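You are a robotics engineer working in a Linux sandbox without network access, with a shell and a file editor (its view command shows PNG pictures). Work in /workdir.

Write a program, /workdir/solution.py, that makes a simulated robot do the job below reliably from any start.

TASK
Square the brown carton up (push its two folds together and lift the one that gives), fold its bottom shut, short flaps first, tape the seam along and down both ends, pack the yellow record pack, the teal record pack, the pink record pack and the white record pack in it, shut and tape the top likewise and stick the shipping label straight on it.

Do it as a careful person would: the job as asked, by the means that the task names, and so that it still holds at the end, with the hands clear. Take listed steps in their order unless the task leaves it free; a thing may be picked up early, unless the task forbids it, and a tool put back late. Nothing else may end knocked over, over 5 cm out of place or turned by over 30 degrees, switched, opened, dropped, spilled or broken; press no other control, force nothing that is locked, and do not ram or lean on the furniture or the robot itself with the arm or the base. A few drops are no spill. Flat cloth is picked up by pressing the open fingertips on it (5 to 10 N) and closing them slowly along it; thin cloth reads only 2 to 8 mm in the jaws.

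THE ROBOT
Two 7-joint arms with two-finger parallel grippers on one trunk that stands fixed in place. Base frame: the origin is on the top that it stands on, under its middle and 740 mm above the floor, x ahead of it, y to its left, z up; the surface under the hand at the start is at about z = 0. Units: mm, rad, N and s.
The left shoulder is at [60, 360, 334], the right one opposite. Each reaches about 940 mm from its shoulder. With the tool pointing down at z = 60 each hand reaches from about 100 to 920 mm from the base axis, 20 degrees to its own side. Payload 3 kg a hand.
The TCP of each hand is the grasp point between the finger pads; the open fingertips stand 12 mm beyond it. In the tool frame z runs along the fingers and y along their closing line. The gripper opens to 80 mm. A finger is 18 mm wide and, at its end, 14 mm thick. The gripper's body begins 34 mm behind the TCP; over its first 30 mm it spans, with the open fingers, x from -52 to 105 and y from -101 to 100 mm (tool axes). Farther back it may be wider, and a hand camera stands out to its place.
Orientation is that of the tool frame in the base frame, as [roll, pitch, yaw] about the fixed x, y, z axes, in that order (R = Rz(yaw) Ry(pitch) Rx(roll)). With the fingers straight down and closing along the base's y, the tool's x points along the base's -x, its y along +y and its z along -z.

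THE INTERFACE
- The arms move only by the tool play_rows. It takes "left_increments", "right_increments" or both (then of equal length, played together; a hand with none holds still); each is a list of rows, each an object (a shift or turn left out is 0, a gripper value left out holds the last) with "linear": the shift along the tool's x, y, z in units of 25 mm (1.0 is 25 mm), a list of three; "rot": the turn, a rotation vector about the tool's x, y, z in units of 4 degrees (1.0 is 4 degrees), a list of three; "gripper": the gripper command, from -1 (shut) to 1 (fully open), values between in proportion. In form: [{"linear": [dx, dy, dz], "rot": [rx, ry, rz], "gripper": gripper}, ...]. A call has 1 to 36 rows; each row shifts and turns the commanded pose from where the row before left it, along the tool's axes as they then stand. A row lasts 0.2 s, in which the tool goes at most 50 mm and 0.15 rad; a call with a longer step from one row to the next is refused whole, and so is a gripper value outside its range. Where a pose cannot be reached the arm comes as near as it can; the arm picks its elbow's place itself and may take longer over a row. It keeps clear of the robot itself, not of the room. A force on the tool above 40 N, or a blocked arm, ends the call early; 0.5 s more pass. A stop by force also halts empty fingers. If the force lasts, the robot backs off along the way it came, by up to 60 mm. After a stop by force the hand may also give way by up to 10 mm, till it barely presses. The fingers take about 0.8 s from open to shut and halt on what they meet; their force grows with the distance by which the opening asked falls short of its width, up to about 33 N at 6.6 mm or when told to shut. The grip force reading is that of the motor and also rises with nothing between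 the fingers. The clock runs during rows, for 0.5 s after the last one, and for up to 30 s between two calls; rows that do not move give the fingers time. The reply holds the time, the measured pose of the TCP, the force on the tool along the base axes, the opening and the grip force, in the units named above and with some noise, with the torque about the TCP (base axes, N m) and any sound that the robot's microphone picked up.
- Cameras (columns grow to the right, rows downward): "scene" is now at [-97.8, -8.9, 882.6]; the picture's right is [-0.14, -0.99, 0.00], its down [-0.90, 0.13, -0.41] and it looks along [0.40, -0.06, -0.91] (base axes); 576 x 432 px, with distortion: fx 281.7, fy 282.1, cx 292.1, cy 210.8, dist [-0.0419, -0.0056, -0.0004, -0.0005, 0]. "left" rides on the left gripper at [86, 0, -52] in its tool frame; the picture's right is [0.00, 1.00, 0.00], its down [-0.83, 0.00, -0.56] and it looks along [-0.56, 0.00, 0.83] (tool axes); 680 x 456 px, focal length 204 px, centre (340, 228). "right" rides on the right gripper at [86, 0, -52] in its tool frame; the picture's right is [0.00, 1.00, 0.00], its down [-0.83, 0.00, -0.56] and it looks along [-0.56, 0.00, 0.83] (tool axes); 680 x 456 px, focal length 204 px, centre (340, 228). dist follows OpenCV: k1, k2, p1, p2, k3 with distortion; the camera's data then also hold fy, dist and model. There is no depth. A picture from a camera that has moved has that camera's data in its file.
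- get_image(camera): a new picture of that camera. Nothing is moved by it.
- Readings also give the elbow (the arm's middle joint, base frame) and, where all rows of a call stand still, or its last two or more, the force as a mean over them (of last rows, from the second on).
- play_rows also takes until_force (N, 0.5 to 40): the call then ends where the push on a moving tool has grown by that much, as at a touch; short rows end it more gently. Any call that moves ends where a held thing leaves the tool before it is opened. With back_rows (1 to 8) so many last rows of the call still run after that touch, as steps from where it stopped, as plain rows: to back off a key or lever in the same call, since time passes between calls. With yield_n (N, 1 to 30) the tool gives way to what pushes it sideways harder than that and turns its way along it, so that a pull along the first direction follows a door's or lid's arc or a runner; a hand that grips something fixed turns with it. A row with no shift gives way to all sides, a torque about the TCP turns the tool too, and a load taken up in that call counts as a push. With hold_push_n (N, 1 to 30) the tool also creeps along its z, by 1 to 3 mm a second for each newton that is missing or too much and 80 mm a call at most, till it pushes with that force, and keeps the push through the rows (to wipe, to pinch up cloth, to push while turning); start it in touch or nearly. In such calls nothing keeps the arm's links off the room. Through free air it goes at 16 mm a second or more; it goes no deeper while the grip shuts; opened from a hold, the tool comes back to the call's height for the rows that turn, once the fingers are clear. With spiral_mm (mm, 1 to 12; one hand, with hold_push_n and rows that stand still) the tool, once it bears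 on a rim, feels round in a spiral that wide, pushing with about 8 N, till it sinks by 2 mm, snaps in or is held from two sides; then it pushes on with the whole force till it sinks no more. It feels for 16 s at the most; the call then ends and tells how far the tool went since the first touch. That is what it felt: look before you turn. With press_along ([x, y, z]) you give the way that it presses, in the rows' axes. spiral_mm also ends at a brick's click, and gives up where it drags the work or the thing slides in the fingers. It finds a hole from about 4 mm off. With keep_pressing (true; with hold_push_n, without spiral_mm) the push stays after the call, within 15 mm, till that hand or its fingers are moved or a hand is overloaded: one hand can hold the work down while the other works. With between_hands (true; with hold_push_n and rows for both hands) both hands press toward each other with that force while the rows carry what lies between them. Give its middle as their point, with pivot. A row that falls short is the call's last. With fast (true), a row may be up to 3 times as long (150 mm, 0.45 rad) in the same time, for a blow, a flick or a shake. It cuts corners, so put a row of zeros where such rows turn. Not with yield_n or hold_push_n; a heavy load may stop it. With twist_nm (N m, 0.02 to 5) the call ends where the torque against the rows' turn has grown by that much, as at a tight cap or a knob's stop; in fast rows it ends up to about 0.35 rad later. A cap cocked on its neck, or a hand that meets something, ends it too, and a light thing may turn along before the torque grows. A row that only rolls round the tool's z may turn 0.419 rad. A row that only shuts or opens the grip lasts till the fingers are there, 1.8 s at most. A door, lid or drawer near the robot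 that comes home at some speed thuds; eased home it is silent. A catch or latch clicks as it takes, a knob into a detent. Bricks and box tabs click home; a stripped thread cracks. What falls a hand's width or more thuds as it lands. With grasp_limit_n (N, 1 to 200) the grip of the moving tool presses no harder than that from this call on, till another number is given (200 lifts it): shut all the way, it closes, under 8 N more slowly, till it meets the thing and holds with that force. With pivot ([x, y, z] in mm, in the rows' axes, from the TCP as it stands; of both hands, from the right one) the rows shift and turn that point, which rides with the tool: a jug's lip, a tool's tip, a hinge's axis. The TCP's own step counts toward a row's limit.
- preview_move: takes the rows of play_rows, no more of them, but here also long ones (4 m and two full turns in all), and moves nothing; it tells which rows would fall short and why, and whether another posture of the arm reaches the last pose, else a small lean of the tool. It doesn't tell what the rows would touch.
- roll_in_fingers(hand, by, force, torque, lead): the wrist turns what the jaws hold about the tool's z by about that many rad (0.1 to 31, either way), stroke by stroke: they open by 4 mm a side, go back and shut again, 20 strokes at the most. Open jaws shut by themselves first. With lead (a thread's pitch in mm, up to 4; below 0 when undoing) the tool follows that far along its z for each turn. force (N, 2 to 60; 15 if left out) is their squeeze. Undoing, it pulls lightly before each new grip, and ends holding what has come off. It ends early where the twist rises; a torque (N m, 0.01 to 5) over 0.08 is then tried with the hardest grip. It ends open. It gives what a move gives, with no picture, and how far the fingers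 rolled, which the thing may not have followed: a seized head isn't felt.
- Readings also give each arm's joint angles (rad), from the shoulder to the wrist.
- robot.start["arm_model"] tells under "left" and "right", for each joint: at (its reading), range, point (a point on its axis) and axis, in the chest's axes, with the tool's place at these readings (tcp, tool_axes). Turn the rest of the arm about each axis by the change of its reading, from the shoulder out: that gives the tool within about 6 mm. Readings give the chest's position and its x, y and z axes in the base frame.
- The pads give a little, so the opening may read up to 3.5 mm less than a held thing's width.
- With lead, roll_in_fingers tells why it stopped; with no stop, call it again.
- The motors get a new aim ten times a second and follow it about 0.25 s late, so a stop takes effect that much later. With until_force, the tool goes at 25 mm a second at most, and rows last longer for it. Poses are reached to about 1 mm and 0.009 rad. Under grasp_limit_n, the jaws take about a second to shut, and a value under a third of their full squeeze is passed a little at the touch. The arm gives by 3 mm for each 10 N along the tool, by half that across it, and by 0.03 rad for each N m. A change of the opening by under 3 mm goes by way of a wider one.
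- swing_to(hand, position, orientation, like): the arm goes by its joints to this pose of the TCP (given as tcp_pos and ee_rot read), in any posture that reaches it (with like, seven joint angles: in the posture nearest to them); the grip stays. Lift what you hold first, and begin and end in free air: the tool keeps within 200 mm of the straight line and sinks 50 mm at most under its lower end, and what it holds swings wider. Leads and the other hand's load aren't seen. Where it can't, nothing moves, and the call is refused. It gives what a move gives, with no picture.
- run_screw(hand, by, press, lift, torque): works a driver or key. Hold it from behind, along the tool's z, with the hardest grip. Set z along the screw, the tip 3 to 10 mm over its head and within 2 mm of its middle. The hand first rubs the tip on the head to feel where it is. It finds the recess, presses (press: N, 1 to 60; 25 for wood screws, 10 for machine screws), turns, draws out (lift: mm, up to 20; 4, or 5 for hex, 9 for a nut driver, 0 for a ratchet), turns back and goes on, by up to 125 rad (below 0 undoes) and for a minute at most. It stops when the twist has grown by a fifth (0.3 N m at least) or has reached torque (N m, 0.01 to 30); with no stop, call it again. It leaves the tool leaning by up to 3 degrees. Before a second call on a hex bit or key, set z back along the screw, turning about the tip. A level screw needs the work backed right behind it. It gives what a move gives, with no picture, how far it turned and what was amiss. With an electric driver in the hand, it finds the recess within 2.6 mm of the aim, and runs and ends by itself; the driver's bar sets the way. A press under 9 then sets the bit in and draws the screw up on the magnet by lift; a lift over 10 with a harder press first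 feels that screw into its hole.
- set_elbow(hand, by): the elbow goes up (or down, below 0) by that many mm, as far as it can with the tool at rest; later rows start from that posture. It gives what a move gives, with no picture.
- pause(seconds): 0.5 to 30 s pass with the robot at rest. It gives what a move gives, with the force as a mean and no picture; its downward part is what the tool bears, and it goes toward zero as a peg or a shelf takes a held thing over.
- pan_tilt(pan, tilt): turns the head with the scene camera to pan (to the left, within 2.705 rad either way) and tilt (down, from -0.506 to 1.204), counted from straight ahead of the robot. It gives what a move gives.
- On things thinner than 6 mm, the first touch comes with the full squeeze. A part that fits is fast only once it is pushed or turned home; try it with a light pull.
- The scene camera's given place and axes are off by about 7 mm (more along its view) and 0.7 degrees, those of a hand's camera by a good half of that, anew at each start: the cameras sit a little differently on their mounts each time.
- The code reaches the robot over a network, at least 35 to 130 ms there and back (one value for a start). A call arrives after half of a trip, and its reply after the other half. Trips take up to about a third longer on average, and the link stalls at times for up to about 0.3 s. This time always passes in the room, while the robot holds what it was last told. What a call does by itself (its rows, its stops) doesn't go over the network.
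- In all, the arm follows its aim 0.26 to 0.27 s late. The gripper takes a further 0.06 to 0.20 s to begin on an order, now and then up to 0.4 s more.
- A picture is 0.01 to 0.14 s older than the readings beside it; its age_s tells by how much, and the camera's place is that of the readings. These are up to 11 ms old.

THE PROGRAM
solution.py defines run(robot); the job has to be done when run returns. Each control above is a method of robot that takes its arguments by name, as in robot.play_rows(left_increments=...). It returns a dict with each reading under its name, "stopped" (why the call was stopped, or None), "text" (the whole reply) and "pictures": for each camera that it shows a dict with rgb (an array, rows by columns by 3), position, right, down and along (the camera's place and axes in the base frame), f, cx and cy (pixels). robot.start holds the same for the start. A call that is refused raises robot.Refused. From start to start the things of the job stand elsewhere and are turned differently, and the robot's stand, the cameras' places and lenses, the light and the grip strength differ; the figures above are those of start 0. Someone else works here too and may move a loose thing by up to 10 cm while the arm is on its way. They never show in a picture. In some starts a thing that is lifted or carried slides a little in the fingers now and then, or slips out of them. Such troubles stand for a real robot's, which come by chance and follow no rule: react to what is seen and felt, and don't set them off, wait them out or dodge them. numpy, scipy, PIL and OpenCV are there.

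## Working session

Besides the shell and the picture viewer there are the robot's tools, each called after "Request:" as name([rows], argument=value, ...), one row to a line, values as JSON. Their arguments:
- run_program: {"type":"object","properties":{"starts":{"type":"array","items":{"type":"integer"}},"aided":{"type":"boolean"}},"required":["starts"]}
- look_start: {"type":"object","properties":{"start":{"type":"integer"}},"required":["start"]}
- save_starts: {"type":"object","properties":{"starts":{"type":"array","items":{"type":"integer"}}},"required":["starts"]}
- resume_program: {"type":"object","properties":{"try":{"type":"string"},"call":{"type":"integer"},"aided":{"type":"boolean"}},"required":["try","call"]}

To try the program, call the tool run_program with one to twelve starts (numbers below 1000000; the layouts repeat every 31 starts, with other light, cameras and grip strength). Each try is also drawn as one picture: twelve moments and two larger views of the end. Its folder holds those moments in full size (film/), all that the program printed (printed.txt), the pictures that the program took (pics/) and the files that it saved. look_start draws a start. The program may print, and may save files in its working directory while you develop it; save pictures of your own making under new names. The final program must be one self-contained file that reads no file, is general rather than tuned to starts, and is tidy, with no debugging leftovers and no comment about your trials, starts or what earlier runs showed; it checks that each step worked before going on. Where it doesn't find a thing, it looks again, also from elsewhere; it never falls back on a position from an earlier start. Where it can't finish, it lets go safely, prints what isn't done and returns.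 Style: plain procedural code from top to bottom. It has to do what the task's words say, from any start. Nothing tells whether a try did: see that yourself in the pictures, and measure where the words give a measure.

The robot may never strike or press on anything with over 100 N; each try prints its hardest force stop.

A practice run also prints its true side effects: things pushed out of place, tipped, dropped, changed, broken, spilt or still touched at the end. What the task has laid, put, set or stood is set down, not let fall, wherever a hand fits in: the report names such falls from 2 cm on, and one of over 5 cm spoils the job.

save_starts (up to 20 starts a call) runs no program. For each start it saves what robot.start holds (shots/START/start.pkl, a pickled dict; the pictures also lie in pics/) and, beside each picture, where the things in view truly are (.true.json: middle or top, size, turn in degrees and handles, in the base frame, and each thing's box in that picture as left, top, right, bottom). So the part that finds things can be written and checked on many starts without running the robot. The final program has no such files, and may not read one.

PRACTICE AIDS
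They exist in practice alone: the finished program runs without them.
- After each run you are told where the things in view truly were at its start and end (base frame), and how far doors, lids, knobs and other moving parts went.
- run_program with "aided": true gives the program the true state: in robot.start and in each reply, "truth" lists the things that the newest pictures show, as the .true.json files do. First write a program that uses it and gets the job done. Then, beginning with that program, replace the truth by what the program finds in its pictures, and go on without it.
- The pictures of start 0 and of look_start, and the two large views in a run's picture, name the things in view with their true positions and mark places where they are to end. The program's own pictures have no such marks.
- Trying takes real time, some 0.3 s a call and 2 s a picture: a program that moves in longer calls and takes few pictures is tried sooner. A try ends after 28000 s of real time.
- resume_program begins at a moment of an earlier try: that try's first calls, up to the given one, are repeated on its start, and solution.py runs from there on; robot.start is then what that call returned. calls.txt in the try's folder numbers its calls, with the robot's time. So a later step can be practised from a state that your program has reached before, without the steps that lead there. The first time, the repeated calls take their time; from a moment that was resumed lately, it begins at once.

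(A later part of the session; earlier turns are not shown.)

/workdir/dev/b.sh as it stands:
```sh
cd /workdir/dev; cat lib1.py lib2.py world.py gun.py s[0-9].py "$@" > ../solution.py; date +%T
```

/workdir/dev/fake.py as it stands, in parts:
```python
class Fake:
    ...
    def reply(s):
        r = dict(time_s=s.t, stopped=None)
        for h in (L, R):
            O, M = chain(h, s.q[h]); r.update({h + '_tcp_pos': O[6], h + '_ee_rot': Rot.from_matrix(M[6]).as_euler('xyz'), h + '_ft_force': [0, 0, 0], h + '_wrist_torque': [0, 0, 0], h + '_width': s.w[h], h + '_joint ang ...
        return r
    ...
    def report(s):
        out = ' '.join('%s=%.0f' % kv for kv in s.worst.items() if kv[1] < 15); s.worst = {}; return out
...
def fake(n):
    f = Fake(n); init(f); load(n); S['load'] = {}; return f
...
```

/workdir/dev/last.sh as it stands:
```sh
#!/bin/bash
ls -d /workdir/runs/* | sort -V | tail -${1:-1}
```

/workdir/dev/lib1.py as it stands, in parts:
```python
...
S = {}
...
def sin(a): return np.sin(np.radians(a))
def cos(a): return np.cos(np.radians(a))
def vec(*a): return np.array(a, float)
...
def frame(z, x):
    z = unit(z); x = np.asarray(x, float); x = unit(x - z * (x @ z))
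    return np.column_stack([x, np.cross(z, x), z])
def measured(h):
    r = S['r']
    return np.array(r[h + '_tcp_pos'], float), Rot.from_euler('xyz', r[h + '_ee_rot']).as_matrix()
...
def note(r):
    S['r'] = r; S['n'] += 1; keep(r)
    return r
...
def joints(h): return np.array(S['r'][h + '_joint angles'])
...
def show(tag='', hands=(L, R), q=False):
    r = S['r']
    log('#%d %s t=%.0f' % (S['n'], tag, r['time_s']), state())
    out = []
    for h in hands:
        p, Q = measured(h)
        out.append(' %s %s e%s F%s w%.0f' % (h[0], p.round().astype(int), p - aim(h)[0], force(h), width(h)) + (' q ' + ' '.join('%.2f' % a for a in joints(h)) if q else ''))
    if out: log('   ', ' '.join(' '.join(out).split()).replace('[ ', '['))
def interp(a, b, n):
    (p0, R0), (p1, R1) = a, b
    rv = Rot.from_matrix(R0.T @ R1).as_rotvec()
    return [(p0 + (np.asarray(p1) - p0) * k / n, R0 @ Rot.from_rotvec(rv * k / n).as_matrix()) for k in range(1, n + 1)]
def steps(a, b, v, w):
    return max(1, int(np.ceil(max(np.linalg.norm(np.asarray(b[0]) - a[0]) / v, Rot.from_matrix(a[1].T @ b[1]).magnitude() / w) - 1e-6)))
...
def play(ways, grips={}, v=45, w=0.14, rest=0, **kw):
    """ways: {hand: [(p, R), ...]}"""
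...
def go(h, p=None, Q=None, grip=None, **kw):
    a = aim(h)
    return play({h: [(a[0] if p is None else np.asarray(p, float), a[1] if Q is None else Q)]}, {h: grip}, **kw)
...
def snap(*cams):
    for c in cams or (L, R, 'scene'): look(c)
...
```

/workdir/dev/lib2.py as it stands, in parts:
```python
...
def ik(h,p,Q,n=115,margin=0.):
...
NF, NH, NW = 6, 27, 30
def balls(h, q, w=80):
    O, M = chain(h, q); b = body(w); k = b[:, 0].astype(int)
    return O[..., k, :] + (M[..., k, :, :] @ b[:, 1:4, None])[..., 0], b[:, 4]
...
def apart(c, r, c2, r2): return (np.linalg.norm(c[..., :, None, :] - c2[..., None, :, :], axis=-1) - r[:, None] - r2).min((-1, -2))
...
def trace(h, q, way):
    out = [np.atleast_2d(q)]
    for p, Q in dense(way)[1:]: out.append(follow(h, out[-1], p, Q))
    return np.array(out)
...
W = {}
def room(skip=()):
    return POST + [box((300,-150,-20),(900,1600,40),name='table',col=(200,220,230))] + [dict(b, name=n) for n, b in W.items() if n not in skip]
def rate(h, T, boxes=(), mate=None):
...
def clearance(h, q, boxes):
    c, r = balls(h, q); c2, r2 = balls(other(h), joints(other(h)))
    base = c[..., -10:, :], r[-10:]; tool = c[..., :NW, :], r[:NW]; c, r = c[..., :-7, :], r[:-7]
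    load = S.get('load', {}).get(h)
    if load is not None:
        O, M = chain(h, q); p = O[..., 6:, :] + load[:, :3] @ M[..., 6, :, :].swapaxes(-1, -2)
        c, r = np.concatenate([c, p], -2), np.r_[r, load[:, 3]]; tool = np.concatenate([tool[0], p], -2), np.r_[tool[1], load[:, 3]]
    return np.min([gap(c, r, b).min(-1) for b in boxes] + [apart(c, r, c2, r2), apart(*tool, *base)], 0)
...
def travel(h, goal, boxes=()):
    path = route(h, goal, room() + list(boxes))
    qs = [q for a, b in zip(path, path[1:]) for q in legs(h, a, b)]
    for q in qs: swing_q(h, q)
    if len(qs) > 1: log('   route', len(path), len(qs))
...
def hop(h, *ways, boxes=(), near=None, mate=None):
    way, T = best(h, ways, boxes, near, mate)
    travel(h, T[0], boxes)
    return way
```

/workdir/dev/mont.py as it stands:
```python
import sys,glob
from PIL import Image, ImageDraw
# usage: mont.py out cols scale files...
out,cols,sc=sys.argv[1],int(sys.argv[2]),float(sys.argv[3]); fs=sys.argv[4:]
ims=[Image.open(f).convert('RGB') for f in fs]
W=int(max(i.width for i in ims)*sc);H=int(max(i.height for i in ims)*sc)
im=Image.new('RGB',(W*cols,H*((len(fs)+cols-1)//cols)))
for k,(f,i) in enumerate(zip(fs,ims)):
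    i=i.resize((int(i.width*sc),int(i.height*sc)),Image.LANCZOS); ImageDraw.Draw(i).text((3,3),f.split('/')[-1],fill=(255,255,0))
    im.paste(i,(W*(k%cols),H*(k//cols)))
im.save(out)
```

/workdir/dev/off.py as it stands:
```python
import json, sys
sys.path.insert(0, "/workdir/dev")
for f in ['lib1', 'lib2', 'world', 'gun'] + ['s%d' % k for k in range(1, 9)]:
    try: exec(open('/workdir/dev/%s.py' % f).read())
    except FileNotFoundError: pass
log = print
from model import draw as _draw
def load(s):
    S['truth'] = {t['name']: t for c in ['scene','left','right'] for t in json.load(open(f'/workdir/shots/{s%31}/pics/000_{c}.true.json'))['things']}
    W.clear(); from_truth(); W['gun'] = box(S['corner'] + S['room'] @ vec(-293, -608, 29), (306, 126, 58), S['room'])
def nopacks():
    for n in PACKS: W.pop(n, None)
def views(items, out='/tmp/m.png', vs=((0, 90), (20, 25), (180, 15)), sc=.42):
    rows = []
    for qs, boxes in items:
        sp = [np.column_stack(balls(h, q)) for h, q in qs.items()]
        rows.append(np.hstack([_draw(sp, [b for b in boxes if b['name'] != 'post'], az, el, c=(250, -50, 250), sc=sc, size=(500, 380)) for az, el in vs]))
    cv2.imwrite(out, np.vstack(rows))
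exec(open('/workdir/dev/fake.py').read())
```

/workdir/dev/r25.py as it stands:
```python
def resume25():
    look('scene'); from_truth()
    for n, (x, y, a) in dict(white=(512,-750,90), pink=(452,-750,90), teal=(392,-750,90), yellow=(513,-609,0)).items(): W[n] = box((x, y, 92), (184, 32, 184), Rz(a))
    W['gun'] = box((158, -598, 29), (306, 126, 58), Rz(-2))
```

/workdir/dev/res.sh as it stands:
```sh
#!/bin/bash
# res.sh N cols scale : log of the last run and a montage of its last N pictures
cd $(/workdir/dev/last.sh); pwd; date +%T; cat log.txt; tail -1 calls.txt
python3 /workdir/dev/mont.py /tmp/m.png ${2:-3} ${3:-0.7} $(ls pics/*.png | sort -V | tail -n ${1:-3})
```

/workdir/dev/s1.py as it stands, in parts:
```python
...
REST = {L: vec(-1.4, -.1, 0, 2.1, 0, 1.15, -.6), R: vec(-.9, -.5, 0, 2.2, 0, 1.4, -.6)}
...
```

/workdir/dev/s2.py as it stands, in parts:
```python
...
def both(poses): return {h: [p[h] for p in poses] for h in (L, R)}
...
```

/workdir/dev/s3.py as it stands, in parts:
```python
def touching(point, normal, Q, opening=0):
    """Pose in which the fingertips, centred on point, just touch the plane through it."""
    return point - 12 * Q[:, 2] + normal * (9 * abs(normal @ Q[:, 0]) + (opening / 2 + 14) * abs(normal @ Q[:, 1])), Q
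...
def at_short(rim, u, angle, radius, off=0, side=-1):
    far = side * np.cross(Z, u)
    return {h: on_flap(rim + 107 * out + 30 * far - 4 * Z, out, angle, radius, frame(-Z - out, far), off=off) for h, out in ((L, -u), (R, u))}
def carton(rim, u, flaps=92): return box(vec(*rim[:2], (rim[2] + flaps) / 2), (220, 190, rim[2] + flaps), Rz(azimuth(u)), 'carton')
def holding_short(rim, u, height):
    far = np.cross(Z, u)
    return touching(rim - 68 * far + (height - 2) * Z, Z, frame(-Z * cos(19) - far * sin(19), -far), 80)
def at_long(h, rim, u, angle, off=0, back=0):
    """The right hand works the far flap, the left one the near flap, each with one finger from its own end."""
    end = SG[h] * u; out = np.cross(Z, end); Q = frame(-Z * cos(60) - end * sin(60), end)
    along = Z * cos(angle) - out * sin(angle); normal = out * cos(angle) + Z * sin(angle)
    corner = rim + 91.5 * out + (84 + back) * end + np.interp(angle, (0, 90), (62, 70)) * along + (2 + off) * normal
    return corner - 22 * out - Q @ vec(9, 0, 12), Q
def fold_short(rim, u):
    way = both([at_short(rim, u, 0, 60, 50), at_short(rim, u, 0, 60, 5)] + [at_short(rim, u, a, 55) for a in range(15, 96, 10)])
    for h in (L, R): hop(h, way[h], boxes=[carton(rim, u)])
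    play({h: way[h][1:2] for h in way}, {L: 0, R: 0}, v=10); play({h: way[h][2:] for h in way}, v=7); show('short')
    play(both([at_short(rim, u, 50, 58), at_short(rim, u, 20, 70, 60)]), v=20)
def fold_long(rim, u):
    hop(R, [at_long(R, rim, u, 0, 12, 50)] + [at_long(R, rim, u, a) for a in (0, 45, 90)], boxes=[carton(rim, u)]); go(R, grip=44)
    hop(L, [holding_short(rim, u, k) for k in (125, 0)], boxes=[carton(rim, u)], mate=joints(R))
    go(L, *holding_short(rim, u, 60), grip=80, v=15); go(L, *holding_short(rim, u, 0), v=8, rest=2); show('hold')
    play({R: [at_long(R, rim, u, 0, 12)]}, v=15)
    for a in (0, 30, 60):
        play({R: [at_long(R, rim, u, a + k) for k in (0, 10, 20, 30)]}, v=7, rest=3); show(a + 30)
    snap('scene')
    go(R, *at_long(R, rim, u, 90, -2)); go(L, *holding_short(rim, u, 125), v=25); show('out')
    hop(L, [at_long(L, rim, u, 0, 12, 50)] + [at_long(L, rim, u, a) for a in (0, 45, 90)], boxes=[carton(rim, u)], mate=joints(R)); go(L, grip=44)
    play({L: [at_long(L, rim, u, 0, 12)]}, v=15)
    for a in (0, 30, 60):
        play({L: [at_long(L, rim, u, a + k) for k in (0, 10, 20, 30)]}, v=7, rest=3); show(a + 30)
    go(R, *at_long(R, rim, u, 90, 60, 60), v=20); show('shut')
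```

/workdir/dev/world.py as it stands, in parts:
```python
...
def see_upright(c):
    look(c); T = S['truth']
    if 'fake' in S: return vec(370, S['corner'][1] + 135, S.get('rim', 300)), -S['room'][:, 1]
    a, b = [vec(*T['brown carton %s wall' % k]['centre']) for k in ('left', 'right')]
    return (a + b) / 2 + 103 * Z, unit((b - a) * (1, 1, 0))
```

```bash
cd /workdir/dev; ./res.sh 4 2 1
```

```text
/workdir/runs/037_start25
14:29:59
[368. 167. 297.] [-0. -1.  0.]
   choose right cost 0.10 hand 95 wall lim 0.55 env 178 own 266 in 30 0.6 -0.2 0.0 2.4 1.4 0.8 -1.9 -> 0.7 -0.2 0.2 2.5 1.8 0.6 -2.2
   route 3 2
   choose left cost 0.07 hand 216 wall lim 0.42 env 159 own 151 in 30 0.0 -0.7 0.4 2.3 0.3 1.7 0.3 -> 0.1 -0.6 0.5 2.6 0.4 1.4 0.3
   route 3 2
#10 hold t=278 carton [276 171 194] y-91 t90 bB=0 bT=0 bw=92 fB=0 fT=1 lB=88 lT=0 lw=88 rB=88 rT=0 rw=88
    l [304 168 311] e[-0.3 0. 2.1] F[-0.2 -0.1 4.9] w80 r [449 26 373] e[-0.2 0.3 0.2] F[0.2 -0.1 -0.1] w44
#12 30 t=282 carton [267 173 194] y-95 t90 bB=14 bT=-1 bw=89 fB=0 fT=3 lB=89 lT=0 lw=91 rB=89 rT=0 rw=91
    l [303 168 311] e[-1.2 -0.1 1.6] F[-2.9 0.2 4.5] w80 r [408 76 371] e[2.4 -0.5 2.9] F[3.8 -1. 4.4] w45
#13 60 t=285 carton [266 173 194] y-95 t90 bB=48 bT=-1 bw=89 fB=0 fT=3 lB=89 lT=0 lw=91 rB=89 rT=0 rw=91
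    l [303 168 311] e[-1.2 0. 1.3] F[-2.8 0.5 3.1] w80 r [379 76 350] e[0.7 -0.4 3.6] F[3.9 -1.2 8.2] w44
#14 90 t=288 carton [266 173 194] y-95 t90 bB=87 bT=-1 bw=89 fB=0 fT=3 lB=90 lT=0 lw=91 rB=90 rT=0 rw=91
    l [303 168 310] e[-0.6 -0.1 0.9] F[0.3 0.3 0. ] w80 r [366 78 315] e[0.3 0.7 2.1] F[0.3 0.1 5. ] w45
#17 out t=290 carton [266 173 194] y-95 t90 bB=89 bT=-1 bw=89 fB=0 fT=3 lB=90 lT=0 lw=91 rB=90 rT=0 rw=91
    l [304 169 434] e[-0.2 0.6 -0.4] F[0. 0.5 -0.3] w80 r [366 78 313] e[0.2 0.9 2.4] F[0.2 0.7 5. ] w44
   choose left cost 0.16 hand 177 wall lim 0.12 env 125 own 61 in 94 -0.5 -0.9 -0.1 2.9 0.8 1.8 -2.2 -> -0.4 -0.6 0.2 2.8 1.1 1.5 -2.3
   route 3 2
#22 30 t=301 carton [291 189 194] y-101 t90 bB=90 bT=6 bw=89 fB=5 fT=-1 lB=90 lT=0 lw=91 rB=90 rT=0 rw=91
    l [330 258 369] e[-0.5 0.6 1. ] F[-1.3 1.7 2.7] w44 r [366 78 313] e[0.1 0.9 1.8] F[0.1 -0.1 3.3] w44
#23 60 t=304 carton [315 184 194] y-106 t90 bB=90 bT=7 bw=89 fB=3 fT=-2 lB=90 lT=0 lw=91 rB=90 rT=0 rw=91
    l [357 258 347] e[-0.7 1. 1.1] F[-1. 1.7 1. ] w44 r [366 78 312] e[0.2 0.6 1.5] F[-0.3 -0.3 3.3] w44
#24 90 t=306 carton [326 178 194] y-108 t90 bB=90 bT=9 bw=88 fB=5 fT=-3 lB=90 lT=0 lw=92 rB=90 rT=2 rw=92
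    l [370 259 313] e[-0.1 1.8 0.2] F[-1.5 3.2 3.1] w44 r [366 77 312] e[0.5 -0.1 0.8] F[0.7 -1.1 2.7] w44
#25 shut t=308 carton [326 178 196] y-109 t90 bB=50 bT=4 bw=88 fB=1 fT=-1 lB=89 lT=0 lw=92 rB=86 rT=2 rw=92
    l [370 258 312] e[-0.3 0.7 -0.3] F[-0.4 1.4 1.4] w44 r [365 17 372] e[-0.1 -0. -0.5] F[0. 0. 0.1] w44
160 308.4 s get_image
```

View /tmp/m.png

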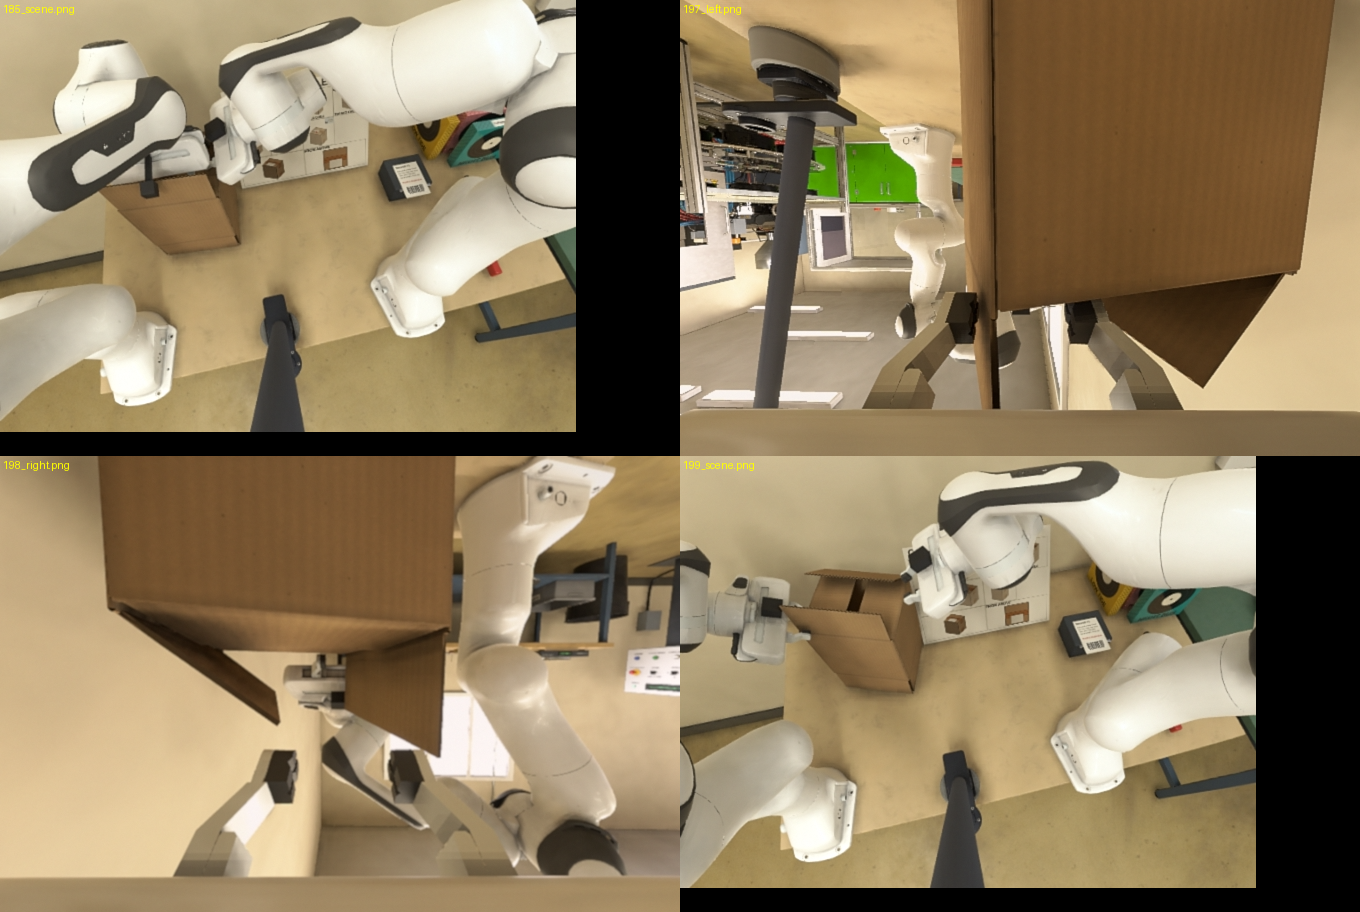

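View /workdir/runs/037_start25/film.png

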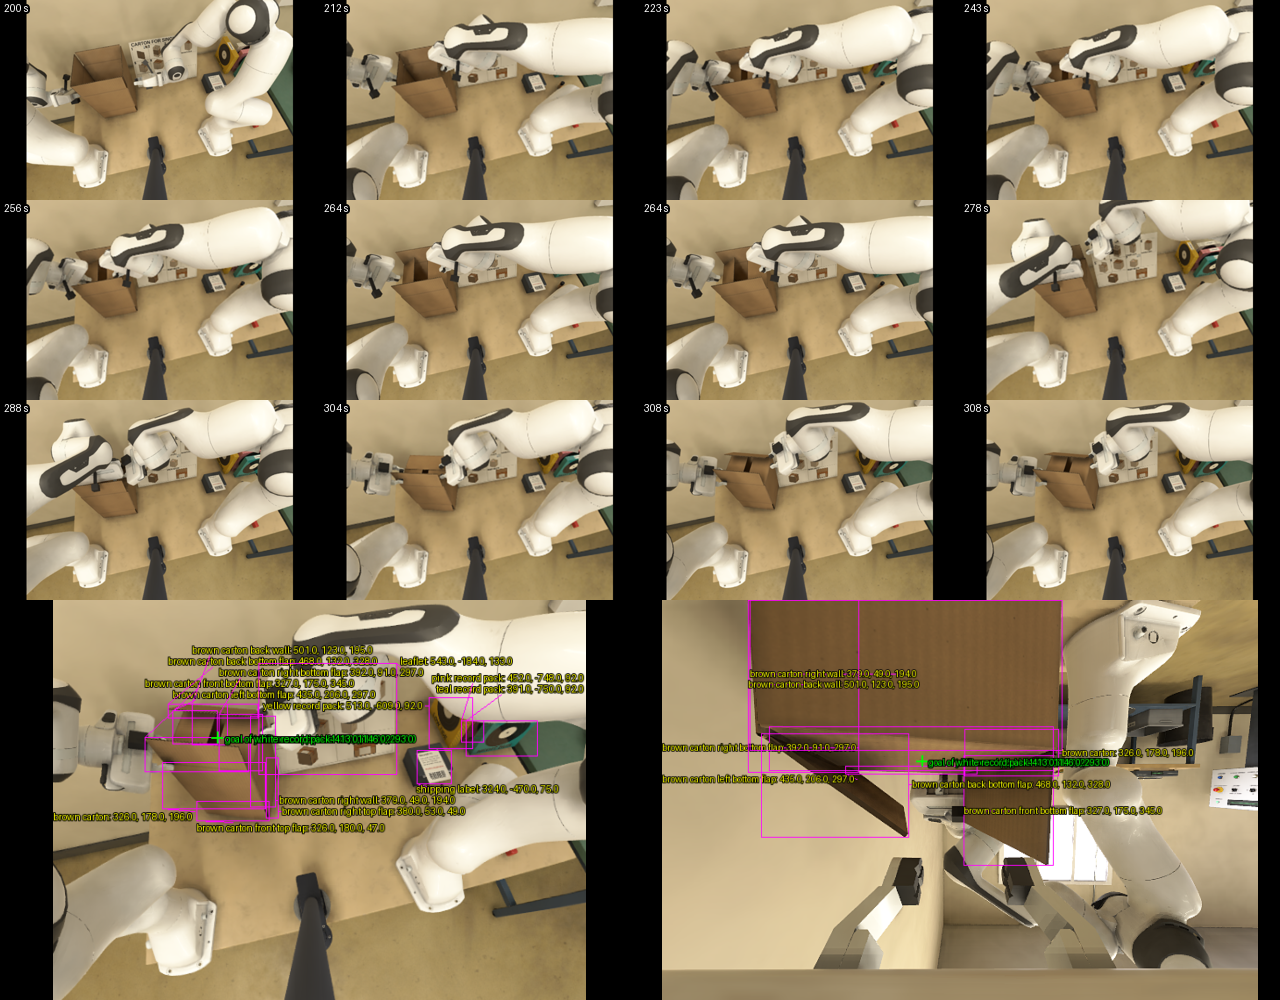

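```bash
cd /workdir/dev; grep -A1 -E "^#[0-9]+ (90|97|dwell)" ../runs/036*/log.txt | cut -c1-170
python3 - <<'E'
s=open('/workdir/dev/s3.py').read()
a=s.index('def at_long'); b=s.index('def fold_short'); c=s.index('def fold_long')
new='''def at_long(h, rim, u, angle, off=0, up=0):
    """The right hand works the far flap, the left one the near flap, each with both open fingers."""
    far = np.cross(Z, u); out = SG[h] * far; lean = 12 if h == R else np.interp(angle, (0, 90), (0, 15))
    Q = frame(-Z * cos(lean) - out * sin(lean), out)
    along = Z * cos(angle) - out * sin(angle); normal = out * cos(angle) + Z * sin(angle)
    return rim + 91.5 * out + 74 * along + (2 + off) * normal + up * Z - Q @ vec(-9, 0, 12), Q
def backing(rim, u, off=0, up=0):
    far = np.cross(Z, u); Q = at_long(R, rim, u, 0)[1]
    return rim + (93.5 + off) * far + (up - 14) * Z - Q @ vec(-9, 0, 12), Q
def straddling(rim, u, height, along=90, lean=45):
    return touching(rim - along * u + (2 + height) * Z, Z, frame(-Z * cos(lean) + u * sin(lean), -u))
'''
fl='''def fold_long(rim, u):
    arcs = {h: [at_long(h, rim, u, 0, 20, 40), at_long(h, rim, u, 0, 12)] + [at_long(h, rim, u, a) for a in range(0, 91, 10)] for h in (L, R)}
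    behind = [at_long(R, rim, u, 45), backing(rim, u, 15, 60), backing(rim, u, 15), backing(rim, u)]
    hop(R, arcs[R] + behind, boxes=[carton(rim, u)]); go(R, grip=80)
    hop(L, [holding_short(rim, u, k) for k in (125, 0, 125)] + arcs[L], boxes=[carton(rim, u)], mate=joints(R))
    go(L, *holding_short(rim, u, 60), grip=80, v=15); go(L, *holding_short(rim, u, -2), v=8, rest=2); show('hold')
    play({R: arcs[R][1:2]}, v=15)
    for k in (2, 6): play({R: arcs[R][k:k + (4 if k == 2 else 6)]}, v=7, rest=3); show(k)
    snap('scene')
    go(L, *holding_short(rim, u, 125), v=25); show('out')
    play({R: behind}, v=15); play({L: arcs[L][:2]}, v=20); show('backed')
    for k in (2, 6): play({L: arcs[L][k:k + (4 if k == 2 else 6)]}, v=7, rest=3); show(k)
    play({L: [at_long(L, rim, u, 45), at_long(L, rim, u, 45, 0, 60)], R: [backing(rim, u, 15), backing(rim, u, 15, 120)]}, v=20); show('creased')
def hold_shut(rim, u):
    way = hop(L, [straddling(rim, u, k) for k in (90, 50, 0)], boxes=[carton(rim, u, 60)]); go(L, *way[1], grip=80, v=15)
    for a in (60, 70, 80, 90): go(L, *straddling(rim, u, 64 * cos(a)), grip=2 * (91.5 - 64 * sin(a)), v=6, rest=2); show(a, (L,))
    go(L, *straddling(rim, u, -4), v=2, rest=2); show('shut', (L,))
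'''
open('/workdir/dev/s3.py','w').write(s[:a]+new+s[b:c]+fl)
E
cat > e1.py <<'E'
def main(robot):
    resume25(); rim, u = see_upright('scene'); log(rim, u)
    play(both([at_short(rim, u, 20, 70, 60)]), v=20)
    fold_long(rim, u); W['carton'] = carton(rim, u, 60); travel(R, REST[R]); del W['carton']
    rim, u = see_upright('scene'); log(rim, u); hold_shut(rim, u); snap()
E
./b.sh r25.py e1.py; python3 - <<'E'
exec(open('/workdir/dev/off.py').read())
f=fake(25); nopacks(); S['fake']=2; f.q=dict(REST); note(f.reply()); S['aim']={h:measured(h) for h in (L,R)}
rim,u=vec(368,168,297),-Y
fold_short(rim,u); print(f.report()); fold_long(rim,u); print(f.report()); travel(R,REST[R],[carton(rim,u,60)]); hold_shut(rim,u); print(f.report())
E
```

```text
#11 90 t=223 carton [276 171 194] y-91 t90 bB=0 bw=91 fB=0 lB=88 lT=0 lw=89 rB=86 rT=0 rw=89
    l [338 230 314] e[0.1 1.1 1.1] F[0. 4.4 4.1] w0 r [339 107 316] e[0.7 -0.5 2.2] F[0.4 -4.8 4.3] w0
#12 97 t=225 carton [277 171 194] y-91 t90 bB=0 bw=91 fB=0 lB=95 lT=0 lw=89 rB=94 rT=0 rw=89
    l [339 228 309] e[0.6 1.1 1. ] F[-0.4 3.2 4.6] w0 r [339 108 309] e[1. -0.6 1.7] F[0.8 -3.7 4.1] w0
#16 dwell t=234 carton [277 171 194] y-91 t90 bB=0 bw=91 fB=0 fT=0 lB=95 lw=89 rB=94 rT=0 rw=89
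    l [339 228 308] e[0.6 1. 0.8] F[-0.2 3.2 4.1] w0 r [339 108 309] e[0.9 -0.5 1.6] F[0.8 -3.1 4. ] w0
#17 dwell t=243 carton [277 171 194] y-91 t90 bB=0 bw=91 fB=0 fT=0 lB=95 lw=89 rB=94 rT=0 rw=89
    l [338 228 308] e[0.5 0.9 0.8] F[-0.2 2.8 3.9] w0 r [339 108 309] e[0.8 -0.4 1.6] F[0.8 -2.8 3.9] w0
#18 dwell t=252 carton [277 171 194] y-91 t90 bB=0 bw=91 fB=0 fT=0 lB=95 lw=89 rB=94 rT=0 rw=89
    l [338 228 308] e[0.5 0.8 0.8] F[-0.1 2.6 3.9] w0 r [339 108 309] e[0.8 -0.3 1.6] F[0.7 -2.5 3.9] w0
14:31:17
   choose left cost 0.11 hand 233 wall lim 0.12 env 126 own 88 in 78 -0.5 -0.8 0.0 2.7 0.7 1.6 -0.6 -> -0.3 -0.8 0.3 2.9 1.0 1.3 -0.5
   choose right cost 0.09 hand 200 post lim 0.37 env 131 own 201 in 48 0.4 -0.6 0.4 2.7 1.2 0.8 -0.0 -> 0.4 -0.2 0.6 2.4 1.4 0.5 -0.1
   route 2 2
#6 short t=14 
    l [338 228 309] e[-0. -0. 0.] F[0 0 0] w0 r [338 108 309] e[-0. -0. 0.] F[0 0 0] w0
liml=12
   choose right cost 0.16 hand 23 wall lim 0.90 env 89 own 375 in 140 0.3 0.7 1.0 1.0 -0.4 1.7 -2.0 -> 0.2 0.7 1.0 1.4 -0.4 1.4 -2.0
   route 4 3
   choose left cost 0.10 hand 172 post lim 0.18 env 54 own 111 in 64 -0.1 -0.7 0.5 2.3 0.4 1.8 0.3 -> -0.0 -1.0 0.7 2.9 0.6 1.0 0.2
#14 hold t=31 
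    l [304 168 307] e[-0. 0. -0.] F[0 0 0] w80 r [493 168 421] e[0. 0. 0.] F[0 0 0] w80
#16 2 t=35 
    l [304 168 307] e[-0. 0. -0.] F[0 0 0] w80 r [436 168 372] e[-0. -0. -0.] F[0 0 0] w80
#17 6 t=38 
    l [304 168 307] e[-0. 0. -0.] F[0 0 0] w80 r [397 168 309] e[-0. -0. -0.] F[0 0 0] w80
#19 out t=40 
    l [304 168 434] e[-0. 0. -0.] F[0 0 0] w80 r [397 168 309] e[-0. -0. -0.] F[0 0 0] w80
#21 backed t=45 
    l [253 168 383] e[-0. 0. -0.] F[0 0 0] w80 r [473 168 293] e[-0. -0. -0.] F[0 0 0] w80
#22 2 t=48 
    l [302 168 373] e[-0. 0. -0.] F[0 0 0] w80 r [473 168 293] e[-0. -0. -0.] F[0 0 0] w80
#23 6 t=52 
    l [339 168 308] e[-0. 0. -0.] F[0 0 0] w80 r [473 168 293] e[-0. -0. -0.] F[0 0 0] w80
#24 creased t=54 
    l [317 168 421] e[-0. 0. -0.] F[0 0 0] w80 r [488 168 413] e[-0. -0. -0.] F[0 0 0] w80
arms=-51
   route 3 2
   choose left cost 0.08 hand 169 wall lim 0.19 env 161 own 105 in -34 0.1 -0.8 -0.2 2.7 0.7 1.3 -1.8 -> 0.1 -0.7 -0.2 2.8 0.7 1.1 -2.0
#29 60 t=64 
    l [368 266 346] e[-0. -0. -0.] F[0 0 0] w72
#30 70 t=66 
    l [368 266 336] e[-0. -0. -0.] F[0 0 0] w63
#31 80 t=67 
    l [368 266 325] e[-0. -0. -0.] F[0 0 0] w57
#32 90 t=69 
    l [368 266 314] e[-0. -0. -0.] F[0 0 0] w55
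#33 shut t=70 
    l [368 266 310] e[-0. -0. -0.] F[0 0 0] w55
```

```bash
cd /workdir/dev; cat >> lib2.py <<'E'
def postures(h, pose):
    keep = []
    for q in ik(h, *pose, n=230, margin=.02):
        if all(np.abs(q - k).max() > .12 for k in keep): keep.append(q)
    return np.array(keep)
def in_step(ways):
    out = {h: ways[h][:1] for h in ways}
    for k in range(1, len(ways[L])):
        n = max(steps(out[h][-1], ways[h][k], 24, .11) for h in ways)
        for h in ways: out[h] += interp(out[h][-1], ways[h][k], n)
    return out
def script(*moves):
    """Ways of equal length for both hands; a hand that a move leaves out holds still."""
    ways = {L: [], R: []}
    for m in moves:
        n = len(next(iter(m.values())))
        for h in ways: ways[h] += m[h] if h in m else ways[h][-1:] * n
    return ways
def pair(ways, boxes=(), fixed=()):
    ways = in_step(ways); T, cost, B = {}, {}, {}
    for h in (L, R):
        qs = joints(h)[None] if h in fixed else postures(h, ways[h][0])
        if not len(qs): return np.inf, None
        T[h] = trace(h, qs, ways[h]); cost[h] = rate(h, T[h], boxes) + .03 * np.linalg.norm(T[h][0] - vec(0, 0, 0, 2.3, 0, 1.2, -.8), axis=1)
        k = np.argsort(cost[h])[:14]; T[h], cost[h] = T[h][:, k], cost[h][k]; B[h] = balls(h, T[h][::2])
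    gaps = np.array([apart(B[L][0][:, k, None, NF:], B[L][1][NF:], B[R][0][:, :, NF:], B[R][1][NF:]).min(0) for k in range(len(cost[L]))])
    total = cost[L][:, None] + cost[R] + np.exp(-gaps / 10); a, b = np.unravel_index(np.argmin(total), total.shape)
    log('   pair cost %.2f (%.2f %.2f) gap %.0f' % (total[a, b], cost[L][a], cost[R][b], gaps[a, b]), T[L][0, a], T[R][0, b])
    return total[a, b], {L: T[L][:, a], R: T[R][:, b]}
def hop_both(ways, boxes=(), order=(L, R)):
    cost, T = pair(ways, boxes)
    if cost > 3: raise RuntimeError('no postures')
    if clearance(order[0], T[order[0]][0], room()) < 10: order = order[::-1]
    for h in order: travel(h, T[h][0], boxes)
    return T
E
python3 - <<'E'
s=open('/workdir/dev/s3.py').read()
a=s.index("    hop(R, arcs[R] + behind"); b=s.index("    go(L, *holding_short(rim, u, 60)")
s=s[:a]+'''    hold = [holding_short(rim, u, k) for k in (125, -2)]
    S['T'] = hop_both(script({L: hold[:1], R: arcs[R][:1]}, {L: hold[1:]}, {R: arcs[R][1:]}, {R: behind[:1], L: hold[:1]}, {R: behind[1:]}, {L: arcs[L]}), [carton(rim, u)], (R, L)); go(R, grip=80)
'''+s[b:]
s=s.replace("go(L, *holding_short(rim, u, 125), v=25); show('out')\n    play({R: behind}","play({R: behind[:1]}, v=15); go(L, *holding_short(rim, u, 125), v=25); show('out')\n    play({R: behind[1:]}")
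open('/workdir/dev/s3.py','w').write(s)
E
python3 - <<'E'
exec(open('/workdir/dev/off.py').read())
f=fake(25); nopacks(); S['fake']=2; f.q=dict(REST); note(f.reply()); S['aim']={h:measured(h) for h in (L,R)}
rim,u=vec(368,168,297),-Y
show=lambda *a,**k: print(a, f.report())
fold_short(rim,u); print(f.report()); fold_long(rim,u); print(f.report())
T=S['T']; n=len(T[L]); g=[apart(*balls(L,T[L][k]),*balls(R,T[R][k])) for k in range(n)]; print(np.array(g,int))
views([({h:T[h][k] for h in T}, room()+[carton(rim,u)]) for k in (np.argmin(g),n-1)])
E
```

```text
   choose left cost 0.11 hand 233 wall lim 0.12 env 126 own 88 in 78 -0.5 -0.8 0.0 2.7 0.7 1.6 -0.6 -> -0.3 -0.8 0.3 2.9 1.0 1.3 -0.5
   choose right cost 0.09 hand 200 post lim 0.37 env 131 own 201 in 48 0.4 -0.6 0.4 2.7 1.2 0.8 -0.0 -> 0.4 -0.2 0.6 2.4 1.4 0.5 -0.1
   route 2 2
('short',) liml=12
liml=15
   pair cost 25.06 (0.06 0.11) gap -32 [-0.1 -0.7  0.5  2.3  0.4  1.8  0.3] [ 0.2  0.9  1.3  1.  -0.7  1.8 -1.9]Traceback (most recent call last):
  File "<stdin>", line 5, in <module>
  File "<string>", line 34, in fold_long
  File "<string>", line 173, in hop_both
RuntimeError: no postures
```

View /tmp/m.png

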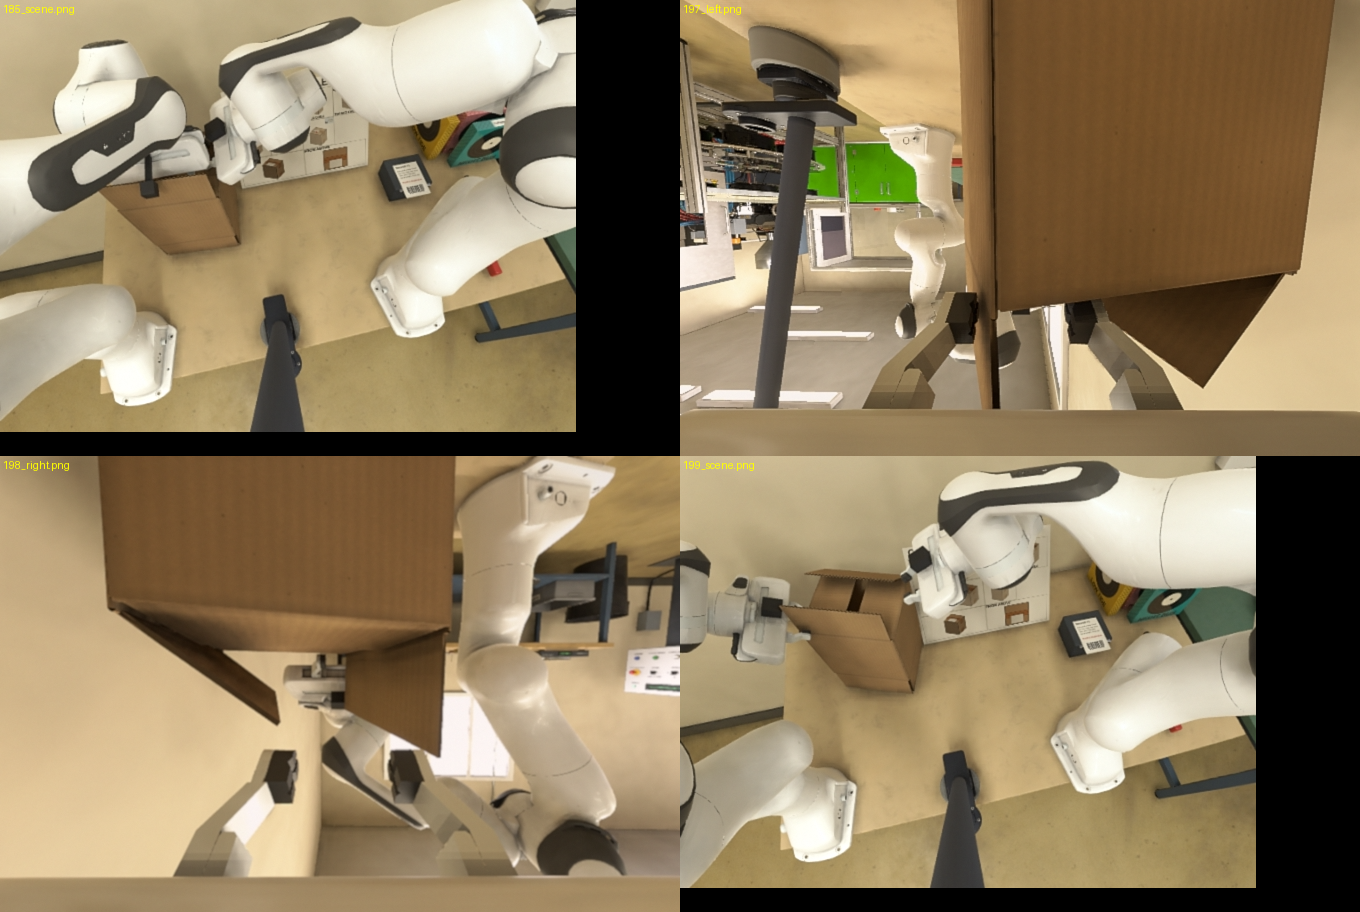

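```bash
cd /workdir/dev; python3 - <<'E'
s=open('/workdir/dev/s3.py').read()
a=s.index('def at_long'); b=s.index('def straddling')
new='''P = dict(ry=72, rl=50, ly=30, ll=15)
def on_long(rim, out, angle, off):
    return rim + 91.5 * out + 72 * (Z * cos(angle) - out * sin(angle)) + (2 + off) * (out * cos(angle) + Z * sin(angle))
def from_right(point, u):
    Q = frame(-Z * cos(P['rl']) - u * sin(P['rl']), u)
    return point + P['ry'] * u + 14 * np.cross(Z, u) - Q @ vec(9, 0, 12), Q
def at_long(h, rim, u, angle, off=0, up=0):
    """The right hand works the far flap with shut fingers, the left one the near flap with open fingers."""
    far = np.cross(Z, u)
    if h == R: return from_right(on_long(rim, far, angle, off) + up * Z, u)
    lean = P['ll'] * angle / 90; Q = frame(-Z * cos(lean) + far * sin(lean), -far)
    return on_long(rim, -far, angle, off) + P['ly'] * u + up * Z - Q @ vec(-9, 0, 12), Q
def backing(rim, u, off=0, up=0): return from_right(rim + (93.5 + off) * np.cross(Z, u) + (up - 14) * Z, u)
'''
s=s[:a]+new+s[b:]
s=s.replace("at_long(h, rim, u, 0, 20, 40), at_long(h, rim, u, 0, 12)]","at_long(h, rim, u, 0, 28, 40), at_long(h, rim, u, 0, 25)]").replace("(R, L)); go(R, grip=80)","(R, L)); go(R, grip=0)")
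open('/workdir/dev/s3.py','w').write(s)
E
python3 - <<'E'
exec(open('/workdir/dev/off.py').read())
f=fake(25); nopacks(); S['fake']=2; f.q=dict(REST); note(f.reply()); S['aim']={h:measured(h) for h in (L,R)}
rim,u=vec(368,168,297),-Y
for ry_,rl,amax in ((72,50,90),(84,60,90),(88,60,90),(72,60,90),(72,50,70),(84,60,70)):
    P.update(ry=ry_,rl=rl)
    arcs = {h: [at_long(h, rim, u, 0, 28, 40), at_long(h, rim, u, 0, 25)] + [at_long(h, rim, u, a) for a in range(0, (amax if h==R else 90)+1, 10)] for h in (L, R)}
    behind = [at_long(R, rim, u, 45), backing(rim, u, 15, 60), backing(rim, u, 15), backing(rim, u)]
    hold = [holding_short(rim, u, k) for k in (125, -2)]
    c,T=pair(script({L: hold[:1], R: arcs[R][:1]}, {L: hold[1:]}, {R: arcs[R][1:]}, {R: behind[:1]},{ L: hold[:1]}, {R: behind[1:]}, {L: arcs[L]}), [carton(rim, u)])
    n=len(T[L]); g=[apart(*balls(L,T[L][k]),*balls(R,T[R][k],0)) for k in range(n)]; print(np.array(g,int))
E
```

```text
   pair cost 2.15 (0.05 0.06) gap -7 [ 0.1 -0.7  0.4  2.3  0.3  1.7  0.3] [-0.8  0.6  1.7  2.1  0.1  0.5 -0.9]
[67 60 54 52 55 62 65 61 53 42 32 22 12  4 -2 -5 -5 -4 -7 -5 -6 -4 -4 -2 -1  4 17 34 45 57 70 78 79 78 81 77 77 80 86 95 92 91 82 74 67 61 57 53 50 47 42 38 34]
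   pair cost 0.39 (0.05 0.07) gap 13 [ 0.1 -0.7  0.4  2.3  0.3  1.7  0.3] [-0.9  0.8  1.7  2.2  0.   0.3 -1. ]
[ 77  72  65  62  62  67  76  67  60  50  41  32  25  19  15  14  15  13  12  15  12  16  14  17  17  24  36  52  69  77  88 102 113 115 118 115 114 115 118 125 120 117 109 101  96  90  86  78  68
  60  55  47  41]
   pair cost 0.29 (0.05 0.06) gap 17 [ 0.1 -0.7  0.4  2.3  0.3  1.7  0.3] [-0.3 -0.1  0.9  2.1  1.4  0.9 -1.8]
[ 79  74  67  64  65  70  78  69  63  53  44  35  28  22  19  18  19  17  16  19  16  19  18  21  21  27  39  54  71  79  90 104 106 108 113 104 114 126 136 145 141 139 130 121 112 101  90  80  71
  63  57  48  42]
   pair cost 1.00 (0.05 0.05) gap 1 [ 0.1 -0.7  0.4  2.3  0.3  1.7  0.3] [ 0.3 -0.   0.4  2.1  1.3  0.8 -1.8]
[ 72  67  59  56  57  62  71  61  54  44  34  24  15   8   3   2   4   1   1   4   1   5   2   6   6  14  28  45  64  71  81  93  94  96 101  92 103 115 125 135 131 129 119 110 103  94  83  72  62
  53  47  44  38]
   pair cost 1.87 (0.05 0.06) gap -6 [ 0.1 -0.7  0.4  2.3  0.3  1.7  0.3] [-0.8  0.6  1.7  2.1  0.1  0.5 -0.9]
[67 60 54 52 55 62 65 61 53 42 32 22 12  4 -2 -5 -5 -4 -5 -4 -2 -1  4 17 34 45 57 70 78 79 79 81 77 77 80 86 95 92 91 82 74 67 61 57 53 50 47 42 38 34]
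   pair cost 0.33 (0.05 0.07) gap 15 [ 0.1 -0.7  0.4  2.3  0.3  1.7  0.3] [-0.9  0.8  1.7  2.2  0.   0.3 -1. ]
[ 77  72  65  62  62  67  76  67  60  50  41  32  25  19  15  14  15  13  15  14  17  17  24  36  52  69  77  88 102 113 115 118 115 114 115 118 125 120 117 109 101  96  90  86  78  68  60  55  47
  41]
```

```bash
cd /workdir/dev; sed -i 's/P = dict(ry=72, rl=50, ly=30, ll=15)/P = dict(ry=86, rl=60, ly=48, ll=15)/' s3.py; ./b.sh r25.py e1.py
```

```text
14:34:45
```

Request:
resume_program(try="036_start25", call=132, aided=true)

```text
start 25: the program ran to its end; ended at 323 s after 34 calls; force stops 0; side effects: ds carton back bottom is still touched; ds carton front bottom is still touched; picture: runs/038_start25/film.png
truly, at the start (base frame, mm): yellow record pack middle [139.0, 155.0, 92.0], turned -88.0 degrees; brown carton inside top [117.0, -90.0, 94.0], turned -90.0 degrees; teal record pack middle [219.0, 159.0, 92.0], turned -91.0 degrees; pink record pack middle [299.0, 155.0, 92.0], turned -90.0 degrees; white record pack middle [379.0, 159.0, 92.0], turned -92.0 degrees; shipping label middle [324.0, -470.0, 75.0], turned -90.0 degrees; leaflet middle [540.0, -180.0, 133.0], turned -90.0 degrees; brown carton back top flap middle [363.0, -270.0, 12.0], turned to 0.0 degrees (shut 90.0, open 0.0); brown carton front top flap middle [363.0, -90.0, 2.0], turned to 0.0 degrees (shut 90.0, open 0.0); brown carton left top flap middle [359.0, -75.0, 9.0], turned to 0.0 degrees (shut 90.0, open 0.0); label feeder middle [350.0, -470.0, 38.0], turned -90.0 degrees; brown carton back wall middle [214.0, -270.0, 12.0], turned to 178.0 degrees (shut 90.0, open 0.0)
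truly, at the end (base frame, mm): brown carton middle [277.0, 176.0, 194.0], turned -94.0 degrees; yellow record pack middle [513.0, -609.0, 92.0], turned 180.0 degrees; brown carton inside top [368.0, 169.0, 291.0], turned -94.0 degrees; teal record pack middle [391.0, -750.0, 92.0], turned 90.0 degrees; pink record pack middle [452.0, -748.0, 92.0], turned 90.0 degrees; white record pack middle [512.0, -751.0, 92.0], turned -90.0 degrees; shipping label middle [324.0, -470.0, 75.0], turned -90.0 degrees; brown carton left bottom flap middle [373.0, 229.0, 293.0], turned to 89.7 degrees (shut 90.0, open 0.0); brown carton front bottom flap middle [323.0, 172.0, 297.0], turned to 90.0 degrees (shut 90.0, open 0.0); brown carton back bottom flap middle [414.0, 164.0, 297.0], turned to 90.0 degrees (shut 90.0, open 0.0); brown carton left wall middle [377.0, 275.0, 194.0], turned to 89.5 degrees (shut 90.0, open 0.0); brown carton right bottom flap middle [364.0, 107.0, 293.0], turned to 89.7 degrees (shut 90.0, open 0.0); brown carton back wall middle [460.0, 160.0, 194.0], turned to 90.5 degrees (shut 90.0, open 0.0); brown carton right wall middle [360.0, 62.0, 194.0], turned to 89.5 degrees (shut 90.0, open 0.0); brown carton front top flap middle [278.0, 176.0, 45.0], turned to 0.8 degrees (shut 90.0, open 0.0); brown carton right top flap middle [360.0, 62.0, 49.0], turned to -0.0 degrees (shut 90.0, open 0.0)
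truly, parts that move: brown carton back top flap turns from 90 (shut) to 0 (open) degrees: 0 at the start, 0 to 0 on the way, 0 at the end; brown carton front top flap turns from 90 (shut) to 0 (open) degrees: 0 at the start, 0 to 1.5 on the way, 0.8 at the end; brown carton left top flap turns from 90 (shut) to 0 (open) degrees: 0 at the start, 0 to 0 on the way, 0 at the end; brown carton back wall turns from 90 (shut) to 0 (open) degrees: 178 at the start, 90.5 to 178 on the way, 90.5 at the end; brown carton right bottom flap turns from 90 (shut) to 0 (open) degrees: 55.8 at the start, 55.8 to 90 on the way, 89.7 at the end; brown carton left bottom flap turns from 90 (shut) to 0 (open) degrees: 56.5 at the start, 56.5 to 90.1 on the way, 89.7 at the end; brown carton front bottom flap turns from 90 (shut) to 0 (open) degrees: 0.4 at the start, 0.4 to 90.2 on the way, 90 at the end; brown carton back bottom flap turns from 90 (shut) to 0 (open) degrees: 0 at the start, 0 to 90 on the way, 90 at the end
```

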